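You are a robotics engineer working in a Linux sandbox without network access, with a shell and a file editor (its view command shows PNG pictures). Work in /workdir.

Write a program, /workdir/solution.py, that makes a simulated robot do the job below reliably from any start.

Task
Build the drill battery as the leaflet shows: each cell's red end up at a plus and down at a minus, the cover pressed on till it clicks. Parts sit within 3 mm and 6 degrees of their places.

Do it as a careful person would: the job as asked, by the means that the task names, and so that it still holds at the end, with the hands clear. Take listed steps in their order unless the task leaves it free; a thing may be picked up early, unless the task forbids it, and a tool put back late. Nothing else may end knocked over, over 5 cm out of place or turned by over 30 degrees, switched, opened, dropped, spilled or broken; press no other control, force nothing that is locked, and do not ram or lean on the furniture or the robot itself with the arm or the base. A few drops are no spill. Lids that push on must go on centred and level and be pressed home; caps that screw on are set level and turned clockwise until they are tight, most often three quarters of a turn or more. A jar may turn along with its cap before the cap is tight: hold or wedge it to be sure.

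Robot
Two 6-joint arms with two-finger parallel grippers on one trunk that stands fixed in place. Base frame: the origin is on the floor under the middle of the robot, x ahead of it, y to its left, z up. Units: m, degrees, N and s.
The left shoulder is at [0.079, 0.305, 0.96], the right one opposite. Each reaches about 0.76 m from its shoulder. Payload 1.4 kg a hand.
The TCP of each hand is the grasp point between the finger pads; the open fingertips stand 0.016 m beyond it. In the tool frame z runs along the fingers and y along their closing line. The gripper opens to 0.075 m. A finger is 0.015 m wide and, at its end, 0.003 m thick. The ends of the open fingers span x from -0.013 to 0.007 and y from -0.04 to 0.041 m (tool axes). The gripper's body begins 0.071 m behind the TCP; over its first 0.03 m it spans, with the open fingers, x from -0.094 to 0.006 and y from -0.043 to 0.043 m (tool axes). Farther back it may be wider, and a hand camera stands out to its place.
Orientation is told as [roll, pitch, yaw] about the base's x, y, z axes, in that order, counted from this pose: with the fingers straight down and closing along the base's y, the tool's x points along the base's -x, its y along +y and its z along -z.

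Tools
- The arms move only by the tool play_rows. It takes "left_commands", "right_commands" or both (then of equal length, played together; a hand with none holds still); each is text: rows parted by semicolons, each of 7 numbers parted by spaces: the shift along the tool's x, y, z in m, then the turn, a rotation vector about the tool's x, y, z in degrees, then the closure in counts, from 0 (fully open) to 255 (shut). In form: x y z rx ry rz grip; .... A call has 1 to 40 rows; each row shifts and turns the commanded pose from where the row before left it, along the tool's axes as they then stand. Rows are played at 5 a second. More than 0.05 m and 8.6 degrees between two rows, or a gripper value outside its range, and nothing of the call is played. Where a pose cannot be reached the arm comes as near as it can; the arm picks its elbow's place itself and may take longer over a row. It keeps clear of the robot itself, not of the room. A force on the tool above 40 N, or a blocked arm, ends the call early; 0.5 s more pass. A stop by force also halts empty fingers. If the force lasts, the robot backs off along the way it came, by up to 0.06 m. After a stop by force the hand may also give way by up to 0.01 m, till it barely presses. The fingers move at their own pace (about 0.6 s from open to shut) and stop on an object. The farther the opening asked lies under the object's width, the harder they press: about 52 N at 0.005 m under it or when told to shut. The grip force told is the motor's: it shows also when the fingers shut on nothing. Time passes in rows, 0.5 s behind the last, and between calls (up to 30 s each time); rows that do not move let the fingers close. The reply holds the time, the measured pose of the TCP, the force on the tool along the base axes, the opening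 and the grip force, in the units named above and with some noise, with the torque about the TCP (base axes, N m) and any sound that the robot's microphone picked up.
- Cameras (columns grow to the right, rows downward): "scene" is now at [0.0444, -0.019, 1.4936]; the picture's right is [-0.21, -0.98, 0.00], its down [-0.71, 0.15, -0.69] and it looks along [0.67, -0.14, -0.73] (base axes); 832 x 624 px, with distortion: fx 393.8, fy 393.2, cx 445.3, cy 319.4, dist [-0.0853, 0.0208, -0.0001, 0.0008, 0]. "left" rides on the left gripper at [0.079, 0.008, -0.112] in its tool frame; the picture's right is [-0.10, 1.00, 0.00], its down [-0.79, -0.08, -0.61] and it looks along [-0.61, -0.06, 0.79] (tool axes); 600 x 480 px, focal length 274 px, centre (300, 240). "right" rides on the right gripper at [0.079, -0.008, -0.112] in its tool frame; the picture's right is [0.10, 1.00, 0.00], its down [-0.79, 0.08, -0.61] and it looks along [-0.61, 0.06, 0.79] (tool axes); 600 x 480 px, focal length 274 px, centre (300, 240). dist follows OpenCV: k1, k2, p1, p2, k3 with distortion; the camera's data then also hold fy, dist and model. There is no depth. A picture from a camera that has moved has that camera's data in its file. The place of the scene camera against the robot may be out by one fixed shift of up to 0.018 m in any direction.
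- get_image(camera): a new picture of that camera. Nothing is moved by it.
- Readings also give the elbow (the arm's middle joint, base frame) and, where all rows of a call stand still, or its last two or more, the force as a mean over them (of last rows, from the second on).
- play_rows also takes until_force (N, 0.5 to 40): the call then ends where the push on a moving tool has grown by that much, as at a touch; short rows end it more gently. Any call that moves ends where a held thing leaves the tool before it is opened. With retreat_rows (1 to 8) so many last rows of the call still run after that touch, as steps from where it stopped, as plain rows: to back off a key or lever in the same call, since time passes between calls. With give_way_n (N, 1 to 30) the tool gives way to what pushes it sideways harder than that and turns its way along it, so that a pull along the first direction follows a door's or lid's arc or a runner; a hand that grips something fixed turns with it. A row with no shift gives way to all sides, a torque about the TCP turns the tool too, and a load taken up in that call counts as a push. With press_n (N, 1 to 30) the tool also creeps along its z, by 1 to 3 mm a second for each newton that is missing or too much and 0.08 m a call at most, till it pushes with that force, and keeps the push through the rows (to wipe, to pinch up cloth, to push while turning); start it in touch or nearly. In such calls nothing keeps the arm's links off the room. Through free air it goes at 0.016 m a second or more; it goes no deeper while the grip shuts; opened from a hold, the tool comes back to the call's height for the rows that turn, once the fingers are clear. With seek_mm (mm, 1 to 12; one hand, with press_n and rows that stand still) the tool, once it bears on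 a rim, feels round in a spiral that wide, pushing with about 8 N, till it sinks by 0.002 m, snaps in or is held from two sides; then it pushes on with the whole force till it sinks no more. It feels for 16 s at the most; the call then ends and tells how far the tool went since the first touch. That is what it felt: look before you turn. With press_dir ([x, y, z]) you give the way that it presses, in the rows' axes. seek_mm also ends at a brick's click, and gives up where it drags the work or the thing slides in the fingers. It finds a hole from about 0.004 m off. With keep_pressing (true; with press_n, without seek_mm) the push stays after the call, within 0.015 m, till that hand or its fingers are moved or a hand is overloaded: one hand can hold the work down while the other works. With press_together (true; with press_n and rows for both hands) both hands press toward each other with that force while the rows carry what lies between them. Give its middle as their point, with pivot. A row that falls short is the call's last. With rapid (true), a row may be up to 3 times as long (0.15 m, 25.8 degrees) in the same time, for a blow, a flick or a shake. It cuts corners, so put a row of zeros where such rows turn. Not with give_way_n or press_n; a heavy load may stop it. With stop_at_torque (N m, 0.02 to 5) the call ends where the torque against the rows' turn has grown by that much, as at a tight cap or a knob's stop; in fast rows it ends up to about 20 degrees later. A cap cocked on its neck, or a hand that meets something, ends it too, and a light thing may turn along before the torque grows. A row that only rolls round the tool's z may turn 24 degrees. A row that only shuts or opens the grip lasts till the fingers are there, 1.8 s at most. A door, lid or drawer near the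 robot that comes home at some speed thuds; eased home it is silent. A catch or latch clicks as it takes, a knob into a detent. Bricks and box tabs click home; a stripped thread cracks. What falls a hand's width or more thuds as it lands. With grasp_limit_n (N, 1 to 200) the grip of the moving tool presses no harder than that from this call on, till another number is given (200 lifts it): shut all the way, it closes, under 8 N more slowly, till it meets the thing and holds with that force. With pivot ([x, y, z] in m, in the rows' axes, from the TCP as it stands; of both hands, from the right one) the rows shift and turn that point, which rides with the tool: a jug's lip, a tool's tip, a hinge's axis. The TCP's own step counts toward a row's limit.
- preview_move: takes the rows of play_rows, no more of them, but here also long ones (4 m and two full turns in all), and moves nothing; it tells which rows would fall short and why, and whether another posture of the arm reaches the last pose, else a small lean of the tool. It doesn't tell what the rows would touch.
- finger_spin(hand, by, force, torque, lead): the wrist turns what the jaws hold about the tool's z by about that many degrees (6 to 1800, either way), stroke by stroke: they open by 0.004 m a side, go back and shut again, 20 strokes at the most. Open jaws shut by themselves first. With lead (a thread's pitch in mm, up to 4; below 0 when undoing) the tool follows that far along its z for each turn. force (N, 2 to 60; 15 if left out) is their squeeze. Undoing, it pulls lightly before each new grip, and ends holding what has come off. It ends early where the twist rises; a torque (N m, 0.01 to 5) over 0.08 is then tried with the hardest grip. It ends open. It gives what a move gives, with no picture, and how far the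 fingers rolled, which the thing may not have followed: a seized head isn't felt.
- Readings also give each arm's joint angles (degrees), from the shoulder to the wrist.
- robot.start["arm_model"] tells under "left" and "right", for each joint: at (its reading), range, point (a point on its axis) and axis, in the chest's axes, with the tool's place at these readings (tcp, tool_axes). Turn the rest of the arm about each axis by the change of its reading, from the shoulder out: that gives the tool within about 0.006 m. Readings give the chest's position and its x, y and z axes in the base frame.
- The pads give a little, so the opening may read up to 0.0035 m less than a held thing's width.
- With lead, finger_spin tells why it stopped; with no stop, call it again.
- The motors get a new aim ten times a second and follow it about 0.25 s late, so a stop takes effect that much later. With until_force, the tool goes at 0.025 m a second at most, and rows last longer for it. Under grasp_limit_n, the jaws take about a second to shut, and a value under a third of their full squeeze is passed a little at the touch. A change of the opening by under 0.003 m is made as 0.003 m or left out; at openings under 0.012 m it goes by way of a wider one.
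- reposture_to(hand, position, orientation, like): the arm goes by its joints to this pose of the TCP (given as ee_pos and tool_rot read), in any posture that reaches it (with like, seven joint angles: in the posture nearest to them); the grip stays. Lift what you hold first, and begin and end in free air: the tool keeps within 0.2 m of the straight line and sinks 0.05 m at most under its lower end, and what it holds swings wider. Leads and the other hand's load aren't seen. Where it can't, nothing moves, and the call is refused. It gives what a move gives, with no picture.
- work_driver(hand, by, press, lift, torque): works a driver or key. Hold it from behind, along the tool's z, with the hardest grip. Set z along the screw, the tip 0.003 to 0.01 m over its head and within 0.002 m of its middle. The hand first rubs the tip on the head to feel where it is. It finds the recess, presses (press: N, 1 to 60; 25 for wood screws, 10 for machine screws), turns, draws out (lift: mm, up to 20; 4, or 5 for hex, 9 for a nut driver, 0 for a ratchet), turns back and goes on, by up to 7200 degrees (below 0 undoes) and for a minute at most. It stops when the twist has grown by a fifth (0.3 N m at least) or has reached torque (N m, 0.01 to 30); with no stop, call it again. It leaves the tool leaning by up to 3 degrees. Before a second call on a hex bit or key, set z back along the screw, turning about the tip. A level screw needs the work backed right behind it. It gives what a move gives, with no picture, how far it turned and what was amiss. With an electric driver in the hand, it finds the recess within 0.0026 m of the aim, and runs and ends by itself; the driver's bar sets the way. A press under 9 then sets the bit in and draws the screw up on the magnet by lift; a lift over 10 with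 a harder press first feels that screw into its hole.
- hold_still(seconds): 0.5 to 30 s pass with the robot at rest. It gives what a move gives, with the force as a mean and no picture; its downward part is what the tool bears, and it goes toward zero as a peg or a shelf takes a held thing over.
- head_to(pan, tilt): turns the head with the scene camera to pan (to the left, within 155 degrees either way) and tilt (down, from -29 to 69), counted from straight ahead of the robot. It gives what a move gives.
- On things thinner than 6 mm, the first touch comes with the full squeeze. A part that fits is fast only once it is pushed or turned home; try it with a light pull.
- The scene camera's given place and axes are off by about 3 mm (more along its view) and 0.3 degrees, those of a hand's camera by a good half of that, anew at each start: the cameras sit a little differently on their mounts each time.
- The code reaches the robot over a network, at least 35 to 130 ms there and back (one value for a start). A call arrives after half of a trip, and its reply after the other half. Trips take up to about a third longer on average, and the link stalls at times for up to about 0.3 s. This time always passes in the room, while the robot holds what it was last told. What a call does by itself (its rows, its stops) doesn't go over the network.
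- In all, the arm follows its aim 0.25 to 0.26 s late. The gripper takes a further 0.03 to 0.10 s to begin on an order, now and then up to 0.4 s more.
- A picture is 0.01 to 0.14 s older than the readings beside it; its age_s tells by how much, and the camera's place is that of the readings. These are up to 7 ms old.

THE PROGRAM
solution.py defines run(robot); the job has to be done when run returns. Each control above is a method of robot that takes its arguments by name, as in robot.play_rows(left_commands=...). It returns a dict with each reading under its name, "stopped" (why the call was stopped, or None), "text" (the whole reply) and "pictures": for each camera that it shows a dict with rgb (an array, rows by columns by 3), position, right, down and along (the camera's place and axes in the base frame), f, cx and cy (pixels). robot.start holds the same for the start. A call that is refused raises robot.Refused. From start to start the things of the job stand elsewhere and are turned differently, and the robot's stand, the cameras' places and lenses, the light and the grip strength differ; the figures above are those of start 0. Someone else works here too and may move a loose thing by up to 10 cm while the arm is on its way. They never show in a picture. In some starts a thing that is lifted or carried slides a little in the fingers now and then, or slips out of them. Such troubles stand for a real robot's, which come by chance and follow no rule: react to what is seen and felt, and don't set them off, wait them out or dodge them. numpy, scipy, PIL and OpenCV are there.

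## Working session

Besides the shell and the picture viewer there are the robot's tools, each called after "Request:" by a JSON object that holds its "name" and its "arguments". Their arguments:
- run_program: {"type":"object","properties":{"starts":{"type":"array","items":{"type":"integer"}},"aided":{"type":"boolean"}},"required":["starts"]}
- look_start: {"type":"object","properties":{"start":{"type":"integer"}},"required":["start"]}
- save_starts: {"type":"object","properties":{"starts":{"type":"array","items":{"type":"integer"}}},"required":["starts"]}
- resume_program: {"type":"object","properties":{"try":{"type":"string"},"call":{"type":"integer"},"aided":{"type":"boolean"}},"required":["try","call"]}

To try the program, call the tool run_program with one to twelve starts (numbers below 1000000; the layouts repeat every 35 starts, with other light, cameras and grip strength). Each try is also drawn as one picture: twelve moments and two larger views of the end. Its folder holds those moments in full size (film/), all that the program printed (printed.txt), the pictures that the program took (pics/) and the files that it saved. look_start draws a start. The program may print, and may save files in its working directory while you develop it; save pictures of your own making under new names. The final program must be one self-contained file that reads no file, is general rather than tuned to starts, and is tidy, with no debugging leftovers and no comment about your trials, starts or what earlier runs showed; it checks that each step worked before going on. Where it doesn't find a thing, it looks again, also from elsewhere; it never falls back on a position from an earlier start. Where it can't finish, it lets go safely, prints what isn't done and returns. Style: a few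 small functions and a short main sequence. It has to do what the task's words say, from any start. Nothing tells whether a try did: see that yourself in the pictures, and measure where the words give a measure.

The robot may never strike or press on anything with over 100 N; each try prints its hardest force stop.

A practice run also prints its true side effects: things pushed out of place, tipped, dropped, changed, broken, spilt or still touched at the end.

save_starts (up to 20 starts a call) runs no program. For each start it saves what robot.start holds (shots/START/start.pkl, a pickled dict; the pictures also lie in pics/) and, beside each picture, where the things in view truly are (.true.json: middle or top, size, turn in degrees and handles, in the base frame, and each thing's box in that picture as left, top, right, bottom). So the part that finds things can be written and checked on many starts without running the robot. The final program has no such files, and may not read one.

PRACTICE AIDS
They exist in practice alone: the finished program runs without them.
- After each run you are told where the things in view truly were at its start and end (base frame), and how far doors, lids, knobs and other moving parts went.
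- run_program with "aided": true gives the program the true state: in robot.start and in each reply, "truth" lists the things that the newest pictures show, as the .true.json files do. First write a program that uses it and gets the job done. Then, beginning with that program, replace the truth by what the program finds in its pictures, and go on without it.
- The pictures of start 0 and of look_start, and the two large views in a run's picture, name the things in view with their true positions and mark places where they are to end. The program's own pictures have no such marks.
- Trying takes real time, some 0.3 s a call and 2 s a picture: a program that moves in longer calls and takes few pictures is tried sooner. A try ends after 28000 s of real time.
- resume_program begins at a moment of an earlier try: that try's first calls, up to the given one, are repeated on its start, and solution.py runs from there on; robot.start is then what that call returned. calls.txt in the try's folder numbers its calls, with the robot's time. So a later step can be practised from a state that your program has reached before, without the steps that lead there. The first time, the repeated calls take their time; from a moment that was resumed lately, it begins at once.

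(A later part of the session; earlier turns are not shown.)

```bash
cd /workdir && ls && wc -l parts/* && cat parts/a_geometry.py parts/b_shapes.py
```

```text
build.py
cal.py
cal2.py
cal3.py
cal4.py
cal5.py
cal6.py
dev.py
kin0.py
mlog.py
mont.py
old
parts
pics
runs
shots
solution.py
src
start0
stats.py
t1.py
t10.py
t11.py
t12.py
t13.py
t14.py
t2.py
t3.py
t4.py
t5.py
t6.py
t7.py
t8.py
t9.py
truths.py
v
x_pulse.py
x_survey.py
  105 parts/a_geometry.py
  114 parts/b_shapes.py
  177 parts/c_vision.py
  133 parts/d_arm.py
   74 parts/e_survey.py
   88 parts/f_plan.py
  233 parts/g_job.py
   41 parts/z_debug.py
  965 total
"""Builds the drill battery: two rows of cells, the link board, then the cover.

Poses are 4 x 4 matrices in metres; angles are in degrees; the parts' sizes are in millimetres.
"""
from collections import namedtuple
from itertools import product

import cv2
import numpy as np
from numpy.linalg import inv, norm
from scipy.optimize import least_squares
from scipy.spatial.transform import Rotation


class Setback(Exception):
    """A step did not work out."""


# ---------------------------------------------------------------- geometry

def shift(x=0.0, y=0.0, z=0.0):
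    T = np.tile(np.eye(4), np.broadcast(x, y, z).shape + (1, 1))
    T[..., 0, 3], T[..., 1, 3], T[..., 2, 3] = x, y, z
    return T


def turn(axis, degrees):
    i, j = {"x": (1, 2), "y": (2, 0), "z": (0, 1)}[axis]
    angle = np.radians(degrees)
    T = np.tile(np.eye(4), np.shape(angle) + (1, 1))
    T[..., i, i] = T[..., j, j] = np.cos(angle)
    T[..., j, i], T[..., i, j] = np.sin(angle), -np.sin(angle)
    return T


def pose(position, rotation):
    T = shift(*position)
    T[:3, :3] = rotation.as_matrix()
    return T


def twist(T):
    """A pose as six numbers: shift, then rotation vector in radians."""
    return np.concatenate([T[..., :3, 3], Rotation.from_matrix(T[..., :3, :3]).as_rotvec()], -1)


def untwist(six):
    return pose(six[:3], Rotation.from_rotvec(six[3:]))


def carry(T, points):
    return np.asarray(points) @ np.swapaxes(T[..., :3, :3], -1, -2) + T[..., None, :3, 3]


def unit(v):
    return v / (norm(v, axis=-1, keepdims=True) + 1e-12)


def yaw_of(T):
    return np.degrees(np.arctan2(T[1, 0], T[0, 0]))


def lean_of(T):
    return np.degrees(np.arccos(min(T[2, 2], 1.0)))


def level(T, z):
    return shift(T[0, 3], T[1, 3], z) @ turn("z", yaw_of(T))


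def apart(A, B):
    return norm(A[:2, 3] - B[:2, 3])


# ---------------------------------------------------------------- kinematics

DOWN = turn("y", 180)
WRIST_TO_TCP = shift(0.044, 0, 0.1663)
LOWEST = np.array([-140, -80, 27, -84, 8, -113.0])
HIGHEST = np.array([100, 112, 168, 84, 172, 113.0])


def forward(sign, q):
    """The tool's pose for joint angles q of the left (sign 1) or right (sign -1) arm."""
    q = np.moveaxis(q, -1, 0)
    return (shift(0.06, 0.3 * sign, 0.96) @ turn("z", -sign * q[0]) @ shift(0.02) @ turn("y", q[1])
            @ shift(z=0.264) @ turn("y", q[2] - 90) @ shift(0.245, 0, 0.06) @ turn("y", q[3] - 90)
            @ shift(z=-0.074) @ turn("x", sign * (q[4] - 90)) @ turn("z", sign * q[5]) @ DOWN @ WRIST_TO_TCP)


def inverse(sign, T):
    """Joint angles for tool poses; a pose beyond reach gets a stretched elbow."""
    x, y, z = np.moveaxis((T @ inv(WRIST_TO_TCP))[..., :3, 3] - [0.06, 0.3 * sign, 0.96], -1, 0)
    swing = np.degrees(np.arctan2(y, x))
    M = turn("z", -swing) @ T @ DOWN
    pitch = np.arctan2(M[..., 0, 2], M[..., 2, 2])
    out, up = np.hypot(x, y) - 0.02 + 0.074 * np.sin(pitch), z + 0.074 * np.cos(pitch)
    upper, fore = 0.264, np.hypot(0.245, 0.06)
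    bend = np.arccos(np.clip((out ** 2 + up ** 2 - upper ** 2 - fore ** 2) / (2 * upper * fore), -1, 1))
    shoulder = np.arctan2(out, up) - np.arctan2(fore * np.sin(bend), upper + fore * np.cos(bend))
    elbow = bend + np.arctan2(0.06, 0.245)
    side = np.pi / 2 - sign * np.arcsin(np.clip(M[..., 1, 2], -1, 1))
    roll = sign * np.arctan2(M[..., 1, 0], M[..., 1, 1])
    angles = [np.radians(-sign * swing), shoulder, elbow, pitch + np.pi - shoulder - elbow, side, roll]
    return np.degrees(np.stack(angles, -1))
# ---------------------------------------------------------------- shapes

Solid = namedtuple("Solid", "round frame half colour")

BLACK, PIT, GREY, SILVER = (36, 36, 40), (12, 12, 14), (65, 66, 70), (150, 150, 158)
WHITE, RED, GREEN, ORANGE = (190, 190, 195), (165, 35, 30), (22, 90, 38), (180, 80, 35)
BEIGE, SLATE, WOOD, UNKNOWN = (200, 198, 180), (85, 88, 110), (102, 85, 70), (0, 0, 0)


def box(x, y, z, colour=UNKNOWN):
    low, high = np.array([x, y, z]).T / 1000
    return Solid(False, shift(*(low + high) / 2), np.abs(high - low) / 2, colour)


def rod(x, y, z, width, colour=UNKNOWN, lying=0):
    frame = shift(*np.array([x, y, np.mean(z)]) / 1000) @ turn("x", lying)
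    return Solid(True, frame, np.array([width, width, z[1] - z[0]]) / 2000, colour)


def placed(shape, T):
    return [solid._replace(frame=T @ solid.frame) for solid in shape]


def corners(shape):
    signs = np.array(list(product((1, -1), repeat=3)))
    return np.vstack([carry(solid.frame, signs * solid.half) for solid in shape])


def distance(points, solid):
    """How far each point lies outside the solid."""
    local = np.abs((points - solid.frame[:3, 3]) @ solid.frame[:3, :3])
    if solid.round:
        local[..., 0], local[..., 1] = np.hypot(local[..., 0], local[..., 1]), -1
    over = local - solid.half
    return norm(over.clip(0), axis=-1) + over.max(-1).clip(None, 0)


BENCH = 0.74
CELL_LENGTH, FLOOR, MOUTH, POST_TOP, LEDGE = 0.043, 0.004, 0.0298, 0.056, 0.0226

Pocket = namedtuple("Pocket", "x y plus")
ROWS = [[Pocket(25 * k, 12.4 * side, (k % 2 == 0) == (side < 0)) for k in range(-2, 3)] for side in (1, -1)]


def case_shape():
    """The red post stands at -x, the white one at +x."""
    shape = [box((-61.9, 61.9), (-24.7, 24.7), (0, 3.7), PIT), box((-61.9, 61.9), (-0.6, 0.6), (0, 28.8), PIT),
             rod(-68, 0, (29.8, 54.5), 8, RED), rod(68, 0, (29.8, 54.5), 5, (250, 250, 250))]
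    shape += [box((x - 0.6, x + 0.6), (-24.7, 24.7), (0, 28.8), PIT) for x in (-37.5, -12.5, 12.5, 37.5)]
    for s in (1, -1):
        shape += [box((-77, 77), (s * 24.7, s * 30), (0, 22.6), BLACK),
                  box((s * 61.9, s * 77), (-30, 30), (0, 22.6), BLACK),
                  box((-74.2, 74.2), (s * 24.7, s * 27), (22.6, 29.8), BLACK),
                  box((s * 61.9, s * 74.2), (-27, 27), (22.6, 29.8), BLACK),
                  box((-61.9, 61.9), (s * 24.69, s * 24.7), (0, 29.79), PIT),
                  box((s * 61.89, s * 61.9), (-24.7, 24.7), (0, 29.79), PIT)]
    for x, y, plus in ROWS[0] + ROWS[1]:
        shape += [rod(x, 30.4 * np.sign(y), (13.4, 13.5), 14, RED if plus else WHITE, lying=90),
                  rod(x, y, (3.75, 3.85), 18, (110, 20, 20) if plus else GREY)]
    return shape


def cell_shape(red_up):
    if red_up:
        return [rod(0, 0, (1, 41.4), 22.3, GREEN), rod(0, 0, (34.8, 41), 22.6, RED),
                rod(0, 0, (42.8, 42.9), 19.7, RED), rod(0, 0, (42.9, 43), 8, SILVER)]
    return [rod(0, 0, (8.2, 41.6), 22.3, GREEN), rod(0, 0, (1.5, 8.2), 22.6, RED), rod(0, 0, (42.9, 43), 19.6, SILVER)]


def board_shape():
    shape = [box((-73.5, 73.5), (-24.8, 24.8), (0, 2), ORANGE), box((-35.6, -14.4), (-7.6, 7.6), (2, 48.7), BLACK),
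             rod(-68, 0, (2, 2.1), 9.2, (70, 58, 45)), rod(68, 0, (2, 2.1), 6.2, (70, 58, 45))]
    shape += [box((x - 4, x + 4), (-17, 17), (2, 2.1), WHITE) for x in (-50, 0, 25, 50)]
    return shape + [box((-31, -19), (s * 7.6, s * 8.1), (32.6, 46.6), (200, 130, 30)) for s in (1, -1)]


def cover_shape():
    return [box((-77, 77), (-30, 30), (0, 37), BEIGE), box((-41, -9), (-13, 13), (37, 59.8), BEIGE),
            box((-37.2, -12.8), (-9.1, 9.1), (59.8, 59.9), (70, 68, 55)), box((4, 64), (-17, 17), (37, 37.1), SLATE)]


def leaflet_shape():
    """The leaning sheet with its drawings; the origin lies in the middle of its front foot."""
    drawings = [(170, 217, 106, 195), (162, 227, 6, 96), (167, 223, -93, -4), (157, 230, -192, -104),
                (22, 97, 105, 195), (27, 120, -45, 93), (41, 97, -195, -57)]
    sheet = [box((0, 302), (-210, 210), (-2, 0), (170, 160, 150))]
    return placed(sheet + [box(d[:2], d[2:], (0, 1), GREY) for d in drawings], turn("y", -60))


Kind = namedtuple("Kind", "name shape hull")
PLUS_CELL = Kind("cell with its red end up", cell_shape(True), [rod(0, 0, (0, 43), 22)])
MINUS_CELL = Kind("cell with its red end down", cell_shape(False), PLUS_CELL.hull)
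CASE = Kind("case", case_shape(),
            [box((-77, 77), (-30, 30), (0, 30)), rod(-68, 0, (0, 56), 8), rod(68, 0, (0, 56), 5)])
BOARD = Kind("link board", board_shape(),
             [box((-73.5, 73.5), (-25, 25), (0, 2)), box((-35.6, -14.4), (-7.7, 7.7), (2, 50))])
COVER = Kind("cover", cover_shape(),
             [box((-77, 77), (-30, 30), (0, 37)), box((-41, -9), (-13, 13), (37, 60))])
MAT = Kind("mat", [box((-75, 75), (-130, 130), (0, 3), (70, 95, 120))], [])
LEAFLET = Kind("leaflet", leaflet_shape(), placed([box((0, 305), (-215, 215), (-90, 5))], turn("y", -60)))
CELLS = (PLUS_CELL, MINUS_CELL)
SOCKET = rod(0, 0, (0, 13), 23.5)
PLATFORM = box((-300, 155), (-450, 450), (700, 900))

FINGER = np.array([(7, 0, 16), (7, 3, 16), (-8, 0, 16), (-8, 3, 16), (8, 0, -60), (8, 22, -52), (4, 26, -70),
                   (-68, 0, -70), (-68, 8, -70), (-68, 0, -36), (-68, 8, -36)]) / 1000


def fingers(width):
    """The corners of both fingers in the tool's frame."""
    return [(FINGER + [0, width / 2, 0]) * [1, side, 1] for side in (1, -1)]


PALM = np.array(list(product((-0.094, 0.012), (-0.055, 0.055), (-0.062, -0.1))))
```

```bash
cd /workdir && cat parts/c_vision.py parts/d_arm.py
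```

```text
# ---------------------------------------------------------------- fitting shapes to pictures

Edges = namedtuple("Edges", "points tangents change")
Fit = namedtuple("Fit", "pose score")
GAMMA = 2.2


def camera_pose(picture):
    return pose(picture["position"], Rotation.from_matrix(np.c_[picture["right"], picture["down"], picture["along"]]))


class View:
    """An undistorted picture, its camera's pose, and a mask of the pixels that show the room."""

    def __init__(self, picture):
        self.pose = camera_pose(picture)
        self.focal = np.array([picture["f"], picture.get("fy", picture["f"])])
        self.centre = np.array([picture["cx"], picture["cy"]]) - 0.5
        lens = np.vstack([np.c_[np.diag(self.focal), self.centre], [0, 0, 1]])
        rgb = np.ascontiguousarray(picture["rgb"])
        self.rgb = cv2.undistort(rgb, lens, np.array(picture.get("dist", np.zeros(5)))).astype(np.float32)
        self.free = np.pad(np.ones(np.array(rgb.shape[:2]) - 8, np.uint8), 4)

    def pixels(self, points):
        return points[..., :2] / np.maximum(points[..., 2:], 1e-3) * self.focal + self.centre

    def rays(self, uv):
        return unit(np.concatenate([(uv - self.centre) / self.focal, np.ones_like(uv[..., :1])], -1))

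    def hide(self, points):
        hull = cv2.convexHull(np.rint(self.pixels(points)).astype(np.int32))
        cv2.fillConvexPoly(self.free, hull, 0)
        cv2.polylines(self.free, [hull], True, 0, 5)

    def on_level(self, uv, z):
        """The point at height z that shows at a pixel."""
        ray = self.pose[:3, :3] @ self.rays(np.asarray(uv, float))
        return self.pose[:3, 3] + ray * (z - self.pose[2, 3]) / min(ray[2], -0.01)


def lookup(image, uv):
    u, v = np.moveaxis(np.rint(uv).astype(int), -1, 0)
    return image[v.clip(0, image.shape[0] - 1), u.clip(0, image.shape[1] - 1)]


def cast(solids, rays):
    """Distance to, and shaded colour of, the first solid on each ray from the origin."""
    depth, colour = np.full(len(rays), np.inf), np.tile(np.array(WOOD, float), (len(rays), 1))
    for solid in solids:
        eye, way = inv(solid.frame)[:3, 3], rays @ solid.frame[:3, :3] + 1e-12
        a, b = (-solid.half - eye) / way, (solid.half - eye) / way
        near, far = np.minimum(a, b), np.maximum(a, b)
        if solid.round:
            flat = (way[:, :2] ** 2).sum(1)
            middle = -way[:, :2] @ eye[:2] / flat
            square = middle ** 2 - (eye[:2] @ eye[:2] - solid.half[0] ** 2) / flat
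            chord = np.sqrt(np.abs(square)) * np.sign(square)
            near[:, :2], far[:, :2] = (middle - chord)[:, None], (middle + chord)[:, None]
        t = near.max(1)
        hit = (t < far.min(1)) & (t > 0) & (t < depth)
        depth[hit] = t[hit]
        colour[hit] = np.outer(np.where((near[hit, 2] == t[hit]) | solid.round, 1, 0.6), solid.colour)
    return depth, colour


def outline(solid, eye, gap):
    """Points along a solid's edges as seen from eye, and the edges' directions there."""
    def line(a, b):
        count = int(norm(b - a) / gap + 0.37)
        return a + np.outer((np.arange(count) + 0.5) / max(count, 1), b - a), np.tile(unit(b - a), (count, 1))

    half, thick = solid.half, solid.half[2] > 2e-4
    if solid.round:
        angles = np.linspace(0, 2 * np.pi, int(2 * np.pi * half[0] / gap) + 2, endpoint=False)
        ring = np.c_[np.cos(angles), np.sin(angles), 0 * angles]
        parts = [(half * (ring + [0, 0, end]), np.cross([0, 0, 1], ring)) for end in ((1, -1) if thick else (0,))]
        x, y, _ = carry(inv(solid.frame), [eye])[0]
        for a in np.arctan2(y, x) + np.array([1, -1]) * np.arccos(half[0] / max(np.hypot(x, y), half[0])):
            parts.append(line(half * [np.cos(a), np.sin(a), -1], half * [np.cos(a), np.sin(a), 1]))
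    else:
        ends = [(np.roll([-1, u, v], k), np.roll([1, u, v], k)) for k, u, v in product(range(3), (1, -1), (1, -1))]
        parts = [line(half * a, half * b) for a, b in ends if thick or a[2] > 0]
    points, tangents = (np.vstack(column) for column in zip(*parts))
    return carry(solid.frame, points), tangents @ solid.frame[:3, :3].T


def project(view, T, points, tangents):
    """The pixels of edge points, and the edges' normals in the picture."""
    uv = view.pixels(carry(T, points))
    along = unit(view.pixels(carry(T, points + 1e-4 * tangents)) - uv)
    return uv, np.c_[-along[:, 1], along[:, 0]]


def visible_edges(view, shape, T, others, gap):
    """The shape's edge points that show at pose T (camera frame), with the change of colour across each."""
    points, tangents = (np.vstack(column) for column in zip(*[outline(s, inv(T)[:3, 3], gap) for s in shape]))
    uv, normal = project(view, T, points, tangents)
    seen, solids = carry(T, points), placed(shape, T) + list(others)
    i = np.flatnonzero((lookup(view.free, uv) > 0) & (seen[:, 2] > 0.02))
    i = i[cast(solids, unit(seen[i]))[0] > norm(seen[i], axis=1) - 4e-4]
    across = uv[i] + np.array([-1.8, -0.3, 0.3, 1.8])[:, None, None] * normal[i]
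    colour = cast(solids, view.rays(across).reshape(-1, 3))[1].reshape(4, -1, 3)
    steps = np.diff(np.log(colour + 20), axis=0)
    keep = (np.abs(steps[::2]).max((0, 2)) < 0.5) & (colour.min((0, 2)) > 0) & (norm(steps[1], axis=1) > 0.4)
    change = steps[1][keep]
    hue = change - change.mean(1, keepdims=True)
    return Edges(points[i[keep]], tangents[i[keep]], np.where(norm(hue, axis=1, keepdims=True) > 0.5, hue, change))


def find_edges(view, edges, T, reach):
    """For each edge point, where along its normal the picture's edge lies, and how plain it is."""
    uv, normal = project(view, T, edges.points, edges.tangents)
    steps = np.arange(-reach - 2, reach + 2.01, 0.5)
    grid, along = uv[:, None] + steps[:, None] * normal[:, None], (normal[:, ::-1] * [1, -1])[:, None]
    rgb = np.mean([cv2.remap(view.rgb, np.float32(grid + k * along), None, cv2.INTER_CUBIC)
                   for k in (-1.2, 0, 1.2)], 0).clip(0)
    profile = np.einsum("nsc,nc->ns", np.log(rgb + 20), unit(edges.change))
    rise, rows = profile[:, 6:-2] - profile[:, 2:-6], np.arange(len(uv))
    best = np.argmax(np.minimum(rise, 0.6) * (1 - 0.5 * (steps[4:-4] / reach) ** 2) + 0.05 * rise, 1)
    light = 1000 * (rgb / 255) ** GAMMA
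    light -= light.mean(2, keepdims=True) * (np.abs(edges.change.sum(1)) < 1e-6)[:, None, None]
    for _ in range(3):
        window = light[rows[:, None], best[:, None] + np.arange(9)]
        gain = np.einsum("nsc,nc->ns", np.diff(window, axis=1), unit(window[:, 7] - window[:, 1]))
        gain = np.maximum(gain - 0.25 * gain.max(1, keepdims=True), 0) + 1e-6
        exact = best + gain @ (np.arange(8) - 3.5) / gain.sum(1)
        best = np.rint(exact).astype(int).clip(0, rise.shape[1] - 1)
    plain = (rise[rows, best] / np.clip(0.5 * norm(edges.change, axis=1), 0.3, 0.5)).clip(0, 1)
    return uv + (exact / 2 - reach)[:, None] * normal, normal, plain


def refine(view, shape, T, prior, slack, others=(), gap=0.002, reaches=(6, 4, 3, 2, 2)):
    """Pulls pose T (camera frame) onto the picture's edges; the score is the share of edges found."""
    stiffness = 1 / np.array(slack) ** 2
    for k, reach in enumerate(reaches):
        if k % 2 == 0:
            edges = visible_edges(view, shape, T, others, gap)
        if len(edges.points) < 12:
            return Fit(T, 0.0)
        goal, normal, plain = find_edges(view, edges, T, reach)
        for scale in (reach / 2, reach / 3, reach / 5):
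            trials = np.array([T] + [T @ untwist(1e-5 * step) for step in np.eye(6)])
            misses = ((goal - view.pixels(carry(trials, edges.points))) * normal).sum(-1)
            slopes, weight = (misses[0] - misses[1:]) / 1e-5, plain ** 2 / (1 + (misses[0] / scale) ** 2) ** 2
            pull = slopes @ (weight * misses[0]) + stiffness * twist(inv(T) @ prior)
            T = T @ untwist(np.linalg.solve(slopes * weight @ slopes.T + np.diag(stiffness), pull))
    return Fit(T, float(np.mean(plain * np.exp(-(misses[0] / 0.9) ** 2))))


def tones(rgb):
    """Logarithmic colours, in which hue counts for more than brightness."""
    logs = cv2.GaussianBlur(np.log(np.float32(rgb) + 20), (0, 0), 0.7)
    return logs - 0.5 * logs.mean(2, keepdims=True)


def match(view, shape, guesses, span, step):
    """Draws the shape at each guess (camera frame) and slides that over the picture by up to span pixels."""
    reach = int(span / step) + 1
    shown = np.where(view.free[..., None], view.rgb, np.median(view.rgb[view.free > 0][::20], axis=0))
    small = cv2.resize(shown, None, fx=1 / step, fy=1 / step, interpolation=cv2.INTER_AREA)
    picture, fits = np.pad(tones(small), [[reach] * 2, [reach] * 2, [0, 0]], "edge"), []
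    points = corners(shape)
    for T in guesses:
        uv = view.pixels(carry(T, points)) / step
        (left, top), (right, bottom) = np.clip([uv.min(0) - 2, uv.max(0) + 3], 0, small.shape[1::-1]).astype(int)
        if min(right - left, bottom - top) < 5:
            continue
        grid = (np.dstack(np.meshgrid(np.arange(left, right), np.arange(top, bottom))) + 0.5) * step - 0.5
        depth, colour = cast(placed(shape, T), view.rays(grid.reshape(-1, 2)))
        colour[colour.max(1) == 0] = WOOD
        mask = cv2.dilate(np.uint8(depth < np.inf).reshape(grid.shape[:2]), np.ones((5, 5))) * lookup(view.free, grid)
        window = picture[top:bottom + 2 * reach, left:right + 2 * reach]
        scores = cv2.matchTemplate(window, tones(colour.reshape(*mask.shape, 3)), cv2.TM_CCOEFF_NORMED, mask=mask)
        _, score, _, where = cv2.minMaxLoc(np.where(np.abs(scores) < 1, scores, np.float32(0)))
        old, new = view.rays(grid.mean((0, 1)) + np.array([[reach, reach], where]) * step - reach * step)
        fits.append(Fit(untwist(np.r_[0, 0, 0, np.cross(old, new)]) @ T, score))
    return sorted(fits, key=lambda fit: -fit.score)
# ---------------------------------------------------------------- an arm

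DRAG = np.array([0.6, 1.75, 1.15, 1.5, 1.2, 0.98])
BACKLASH = np.array([0.16, 0.08, 0.03, 0.05, 0.11, 0.08])
LEAST_STEP = np.array([0.2, 0.55, 0.45, 0.15, 0.12, 0.12])
SCATTER = np.array([0.13, 0.3, 0.3, 0.17, 0.13, 0.13])
STIFFNESS = np.radians([80, 80, 80, 10, 10, 10])
ERROR_SPREAD = np.r_[0.7, 1, 1, 4, 3, 3, [0.015] * 3, [0.002] * 3]
PARKED = np.array([-50, -5, 103, 72, 90, 0.0])
WIDEST = 0.075


class Arm:
    """Moves one arm despite its joints' friction, and learns how far its readings are off.

    q holds the joint angles, way the sense in which each joint last moved, and aim the angles last commanded;
    each joint trails its aim by drag.
    errors holds six joint offsets, a shift of the arm's base and a shift of its camera.
    """

    def __init__(self, robot, side):
        self.robot, self.side, self.sign = robot, side, 1 if side == "left" else -1
        self.way, self.drag, self.closure = np.zeros(6), DRAG.copy(), 0
        self.read(robot.start)
        self.aim = self.q.copy()
        self.mount = inv(forward(self.sign, self.q)) @ camera_pose(robot.start["pictures"][side])
        self.errors, self.sightings, self.centrings = np.zeros(12), [], []

    def read(self, reply):
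        turned = Rotation.from_euler("xyz", reply[self.side + "_tool_rot"], degrees=True)
        self.q = inverse(self.sign, pose(reply[self.side + "_ee_pos"], turned) @ DOWN) - self.way * BACKLASH
        self.width, self.reply = reply[self.side + "_width"], reply

    def tool(self, q=None):
        return shift(*self.errors[6:9]) @ forward(self.sign, (self.q if q is None else q) + self.errors[:6])

    def eye(self):
        return shift(*self.errors[9:]) @ self.mount

    def joints(self, T):
        return inverse(self.sign, shift(*-self.errors[6:9]) @ T) - self.errors[:6]

    def look(self):
        view = View(self.robot.get_image(camera=self.side)["pictures"][self.side])
        self.q = inverse(self.sign, view.pose @ inv(self.mount)) - self.way * BACKLASH
        view.pose = self.tool() @ self.eye()
        return view

    def calibrate(self):
        """Fits the errors to where things were seen, and to held things lying midway between the fingers."""
        def misfit(errors):
            self.errors = errors
            seen = twist(inv(known) @ self.tool(q) @ self.eye() @ found) / spread
            aside = [(self.eye() @ point)[1] / 3e-4 for point in self.centrings]
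            return np.r_[np.arcsinh(seen.ravel()), aside, errors / ERROR_SPREAD]

        q, found, known, spread = (np.array(column) for column in zip(*self.sightings))
        self.errors = least_squares(misfit, self.errors, x_scale=ERROR_SPREAD).x

    def play(self, aims, **options):
        """Commands the joint angles row by row, splitting rows that are too long."""
        route = [self.aim]
        for aim in aims:
            step = twist(inv(forward(self.sign, route[-1])) @ forward(self.sign, aim))
            count = int(max(norm(step[:3]) / 0.044, norm(step[3:]) / 0.135)) + 1
            route += list(np.linspace(route[-1], aim, count + 1)[1:])
        poses = forward(self.sign, np.array(route))
        steps = twist(inv(poses[:-1]) @ poses[1:]) * np.repeat([1, 180 / np.pi], 3)
        rows = [" ".join("%.6f" % value for value in step) + " %d" % self.closure for step in steps]
        for first in range(0, len(rows), 40):
            commands = {self.side + "_commands": ";".join(rows[first:first + 40])}
            self.read(self.robot.play_rows(**commands, **options))
            trace("play", self, route[min(first + 40, len(rows))], len(rows))  #DBG
            self.aim = route[min(first + 40, len(rows))]
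            if self.reply["stopped"]:
                self.aim = self.q.copy()
                raise Setback("the %s arm stopped: %s" % (self.side, self.reply["stopped"]))

    def follow(self, path, kick=0.0, doubt=1.3):
        """Moves along joint angles, leading each joint by its drag; misses under doubt teach the drag."""
        start, aims = self.q, []
        moving = np.abs(path - start).max(0) > 0.1
        for before, after in zip([start, *path], path):
            self.way = np.where(moving & (after != before), np.sign(after - before), self.way)
            aims.append(np.where(moving, after + self.way * self.drag, start + 0.5 * self.way * self.drag))
        self.play([aims[0] + kick * moving * self.way * self.drag, *aims[1:], aims[-1]])
        slid = self.way * (self.q - [start, *path][-min(len(path) + 1, 5)]) > 0.4
        excess = (path[-1] - self.q) * slid
        trace("follow", self, start, path[-1], self.way * moving, slid)  #DBG
        if np.abs((path[-1] - self.q) * moving).max() < doubt:
            self.aim = self.aim - 0.45 * excess
            self.drag = (self.drag + 0.15 * self.way * excess.clip(-0.5, 0.5)).clip(0.5 * DRAG, 1.8 * DRAG)

    def glide(self, goal, pace=0.012, doubt=1.3):
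        """Moves the tool straight to the goal, by pace metres a row at most."""
        here = self.tool()
        step = twist(inv(here) @ goal)
        count = int(max(norm(step[:3]), 0.2 * norm(step[3:])) / pace) + 1
        line = np.array([here @ untwist(step * k / count) for k in range(1, count + 1)])
        self.follow(self.joints(line).clip(LOWEST - 2, HIGHEST + 2), doubt=doubt)

    def settle(self, goal, held, weights, tolerance):
        """Nudges as few joints as will do, till the held frame lies within tolerance of the goal."""
        kick = np.array([0.2, 0.1, 0.1, 0.2, 0.2, 0.2])
        for attempt in range(7):
            misses = twist(inv(goal) @ self.tool(self.q + np.eye(7, 6, -1) * 0.1) @ held) * weights
            trace("settle", self, misses[0])  #DBG
            if norm(misses[0]) < tolerance * (1 + attempt / 8):
                return
            slopes, choices = (misses[1:] - misses[0]).T / 0.1, []
            for used in map(np.array, list(product((0, 1), repeat=6))[1:]):
                lever = slopes * used
                step = -np.linalg.solve(lever.T @ lever + np.eye(6) * 1e-8, lever.T @ misses[0])
                step = np.sign(step) * np.maximum(np.abs(step), LEAST_STEP) * used
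                choices.append((norm(misses[0] + slopes @ step) ** 2 + norm(SCATTER * lever) ** 2, step))
            start, step = self.q, min(choices, key=lambda choice: choice[0])[1]
            self.follow(np.array([start + step]), kick)
            kick += 0.12 * ((self.q - start) * step < 0.3 * step ** 2)

    def push(self, point, force):
        """Bears down with force newtons on a point fixed to the tool, by offsetting the soft joints' aims."""
        heights = (self.tool(self.q + np.eye(7, 6, -1) * 0.1) @ [*point, 1])[:, 2]
        offset = force * (heights[0] - heights[1:]) / np.radians(0.1) / STIFFNESS
        self.way = np.sign(offset)
        aim = self.q + offset + np.clip(offset, -self.drag, self.drag)
        self.play([*np.linspace(self.aim, aim, 5)[1:], aim, aim])

    def set_opening(self, opening):
        self.closure = int(round(255 * (1 - min(opening, WIDEST) / WIDEST)))

    def grip(self, opening):
        self.set_opening(opening)
        self.play([self.q + 0.5 * self.way * self.drag] * 2)
```

```bash
cd /workdir && cat parts/e_survey.py parts/f_plan.py
```

```text
# ---------------------------------------------------------------- the bench as the head sees it

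class Thing:
    """Something on the bench, with the parts fitted to it.

    charted is its pose as the head saw it, for as long as it has not been touched.
    """

    def __init__(self, kind, where=None):
        self.kind, self.pose, self.charted, self.parts = kind, where, where, []

    def hull(self):
        return placed(self.kind.hull + [s for kind, seat in self.parts for s in placed(kind.hull, seat)], self.pose)

    def shape(self):
        return self.kind.shape + [solid for kind, seat in self.parts for solid in placed(kind.shape, seat)]


def grounded(view, T, z):
    """Slides a pose in the camera's frame along its ray to height z, and sets it level."""
    return shift(*view.on_level(view.pixels(T[:3, 3]), z)) @ turn("z", yaw_of(view.pose @ T))


def spot(view, shape, z, places, yaws, span, step):
    """Finds one thing that stands at height z, within span pixels of one of the places."""
    def search(poses, span, step):
        return match(view, shape, inv(view.pose) @ np.array(poses), span, step)

    rough = search([shift(x, y, z) @ turn("z", yaw) for x, y in places for yaw in yaws], span, step)
    closer = [grounded(view, fit.pose, z) @ turn("z", yaw) for fit in rough[:5] for yaw in (-6, -3, 0, 3, 6)]
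    if np.ptp(yaws) > 180:
        closer += [T @ turn("z", 180) for T in closer]
    best = search(closer, 3 * step, step // 2)[0]
    return Fit(grounded(view, best.pose, z), best.score)


def spot_cells(view, mat):
    """Takes each green blot near the mat for a standing cell, and tells by its top which way up it is."""
    logs = cv2.GaussianBlur(np.log(view.rgb + 20), (0, 0), 0.8)
    logs -= np.median(logs[view.free > 0], axis=0)
    red, green, blue = np.moveaxis(logs, 2, 0)
    blots = np.uint8(green - np.maximum(red, blue) > 0.16) * view.free
    _, _, stats, middles = cv2.connectedComponentsWithStats(blots)
    redness, cells = cv2.dilate(red - np.maximum(green, blue), np.ones((5, 5))), []
    for uv in middles[1:][stats[1:, cv2.CC_STAT_AREA] > 20]:
        x, y, _ = view.on_level(uv, BENCH + 0.026)
        if abs(x - mat.pose[0, 3]) > 0.35 or abs(y - mat.pose[1, 3]) > 0.55:
            continue
        top = view.pixels(carry(inv(view.pose), [(x, y, BENCH + 0.046)]))[0]
        kind, z = PLUS_CELL if lookup(redness, top) > 0.12 else MINUS_CELL, BENCH + 0.002
        fit = match(view, kind.shape + [SOCKET], [inv(view.pose) @ shift(x, y, z)], 4, 1)[0]
        cells.append(Thing(kind, shift(*grounded(view, fit.pose, z)[:3, 3])))
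    return cells


def chart(view, parts):
    """Finds the given parts in the head's picture; returns those found, the leaflet, the mat and the loose cells."""
    places = [(x, 0) for x in np.arange(0.45, 0.8, 0.06)]
    leaflet = Thing(LEAFLET, spot(view, LEAFLET.shape, BENCH, places, [0], 130, 4).pose)
    sheet = inv(view.pose) @ leaflet.pose @ turn("y", -60)
    view.hide(carry(sheet, list(product((0.025, 0.31), (-0.2, 0.2), [0]))))
    x, y, _ = leaflet.pose[:3, 3]
    places, found = [(x - 0.17, y + side) for side in (-0.3, 0, 0.3)], []
    for part in parts:
        fit = spot(view, part.shape(), BENCH + 0.003 * (part.kind is CASE), places, range(0, 360, 15), 100, 2)
        note("chart", part.kind.name, round(fit.score, 2), mm(fit.pose))  #DBG
        if fit.score > 0.5:
            part.pose = part.charted = fit.pose
            found.append(part)
        if part in found and part.kind is CASE:
            for solid in part.hull():
                view.hide(carry(inv(view.pose), corners([solid])))
    mat = Thing(MAT, spot(view, MAT.shape, BENCH, [(x - 0.12, y)], [0], 80, 2).pose)
    return found + [leaflet, mat] + spot_cells(view, mat)
# ---------------------------------------------------------------- planning grips and ways

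Grip = namedtuple("Grip", "point heading width opening")
Plan = namedtuple("Plan", "cost arm grip grasp start goal")

CELL_GRIP = Grip((0, 0, 38), 0, 0.022, 0.046)
GRIPS = {
    CASE.name: [Grip((0, 0, 19), h, 0.060, 0.075) for h in (0, 180)]
    + [Grip((x, 0, 45), h, width, 0.032) for x, width in ((-68, 0.008), (68, 0.005)) for h in range(0, 360, 30)],
    BOARD.name: [Grip((-25, 0, 36), h, 0.021, 0.044) for h in (90, 270)],
    COVER.name: [Grip((-25, 0, 52), h, 0.032, 0.054) for h in (90, 270)],
}
TILTS = np.arange(-45, 66, 5)
SPINS = np.arange(0, 360, 15)
LIFT = 0.06


def grasp_pose(grip, tilt):
    """The tool's pose in the part's frame, with the fingers' ends on the grip's point."""
    return shift(*np.array(grip.point) / 1000) @ turn("z", grip.heading) @ turn("y", -tilt) @ DOWN @ shift(z=-0.008)


def hand_balls(width):
    """Centres (tool frame) and radii of balls that stand for the hand."""
    fingers_ = [a + share * (b - a) for f in fingers(width) for a, b in f[[(0, 4), (1, 5), (2, 9), (3, 10)], :]
                for share in (0, 0.12, 0.3, 0.6, 1)]
    body = list(product((-0.094, -0.042, 0.01), (-0.046 - width / 2, -0.03, 0.03, 0.046 + width / 2), [-0.071]))
    bulk = [(0.079, 0, -0.112), (0.04, 0, -0.125), (-0.044, 0, -0.13), (-0.044, 0, -0.19)]
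    return np.vstack([fingers_, body, bulk]), np.r_[np.zeros(len(fingers_) + len(body)), 0.02, 0.02, 0.05, 0.05]


def clearance(tools, width, solids, load=()):
    """The least gap between the hand (with the load's points) and the bench or the solids, for each tool pose."""
    centres, radii = hand_balls(width)
    points = carry(tools, np.vstack([centres, *load]))
    gaps = points[..., 2] - BENCH - 0.004
    for solid in solids:
        near = distance(tools[..., :3, 3], solid) < 0.2
        gaps[near] = np.minimum(gaps[near], distance(points[near], solid))
    return (gaps - np.pad(radii, (0, gaps.shape[-1] - len(radii)))).min(-1)


def strain(arm, tools):
    """How near tool poses bring the joints to their limits; infinite beyond them."""
    q = arm.joints(tools)
    room = np.minimum(q - LOWEST, HIGHEST - q)
    twisted = 0.4 * ((q[..., 4] - 90) / 90) ** 2 + 0.2 * (q[..., 5] / 110) ** 2
    return np.where(room.min(-1) > 0, np.exp(-room / 8).sum(-1) + twisted, np.inf)


def stance_cost(arm, tools, rise, width, solids):
    """The cost of coming down from rise above each tool pose."""
    cost = np.maximum(strain(arm, tools), strain(arm, shift(z=rise) @ tools))
    able = np.isfinite(cost)
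    if solids and able.any():
        gap = np.min([clearance(shift(z=z) @ tools[able], width, solids) for z in (0, 0.02, rise)], 0)
        cost[able] += np.where(gap > 0.001, 3 * np.exp(-gap / 0.005), np.inf)
    return cost


def spun(kind, poses):
    """The poses, and for a cell also each of them turned about its own axis."""
    return (np.reshape(poses, (-1, 1, 4, 4)) @ turn("z", SPINS if kind in CELLS else np.zeros(1))).reshape(-1, 4, 4)


def plan_transfers(arms, kind, start, goals, rise, solids):
    """For each goal, the cheapest arm and grip that take a part there from start."""
    starts, plans = spun(kind, start), [Plan(np.inf, None, None, None, start, goal) for goal in goals]
    for arm, grip in product(arms, GRIPS.get(kind.name, [CELL_GRIP])):
        taking = stance_cost(arm, starts[:, None] @ grasp_pose(grip, TILTS), LIFT, grip.opening, solids)
        able = np.isfinite(taking.min(0))
        if not able.any():
            continue
        taking, grasps = taking[:, able], grasp_pose(grip, TILTS[able])
        total = (stance_cost(arm, goals[:, None] @ grasps, rise, grip.width + 0.01, solids) + taking.min(0)
                 + ((TILTS[able] - 10) / 35) ** 2 + 0.7 * (grip.width < 0.01))
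        for n, k in enumerate(total.argmin(1)):
            if total[n, k] < plans[n].cost:
                plans[n] = Plan(total[n, k], arm, grip, grasps[k], starts[taking[:, k].argmin()], goals[n])
    return plans


def costs(plans):
    return np.array([plan.cost for plan in plans])


def cheapest(plans):
    return plans[costs(plans).argmin()]
```

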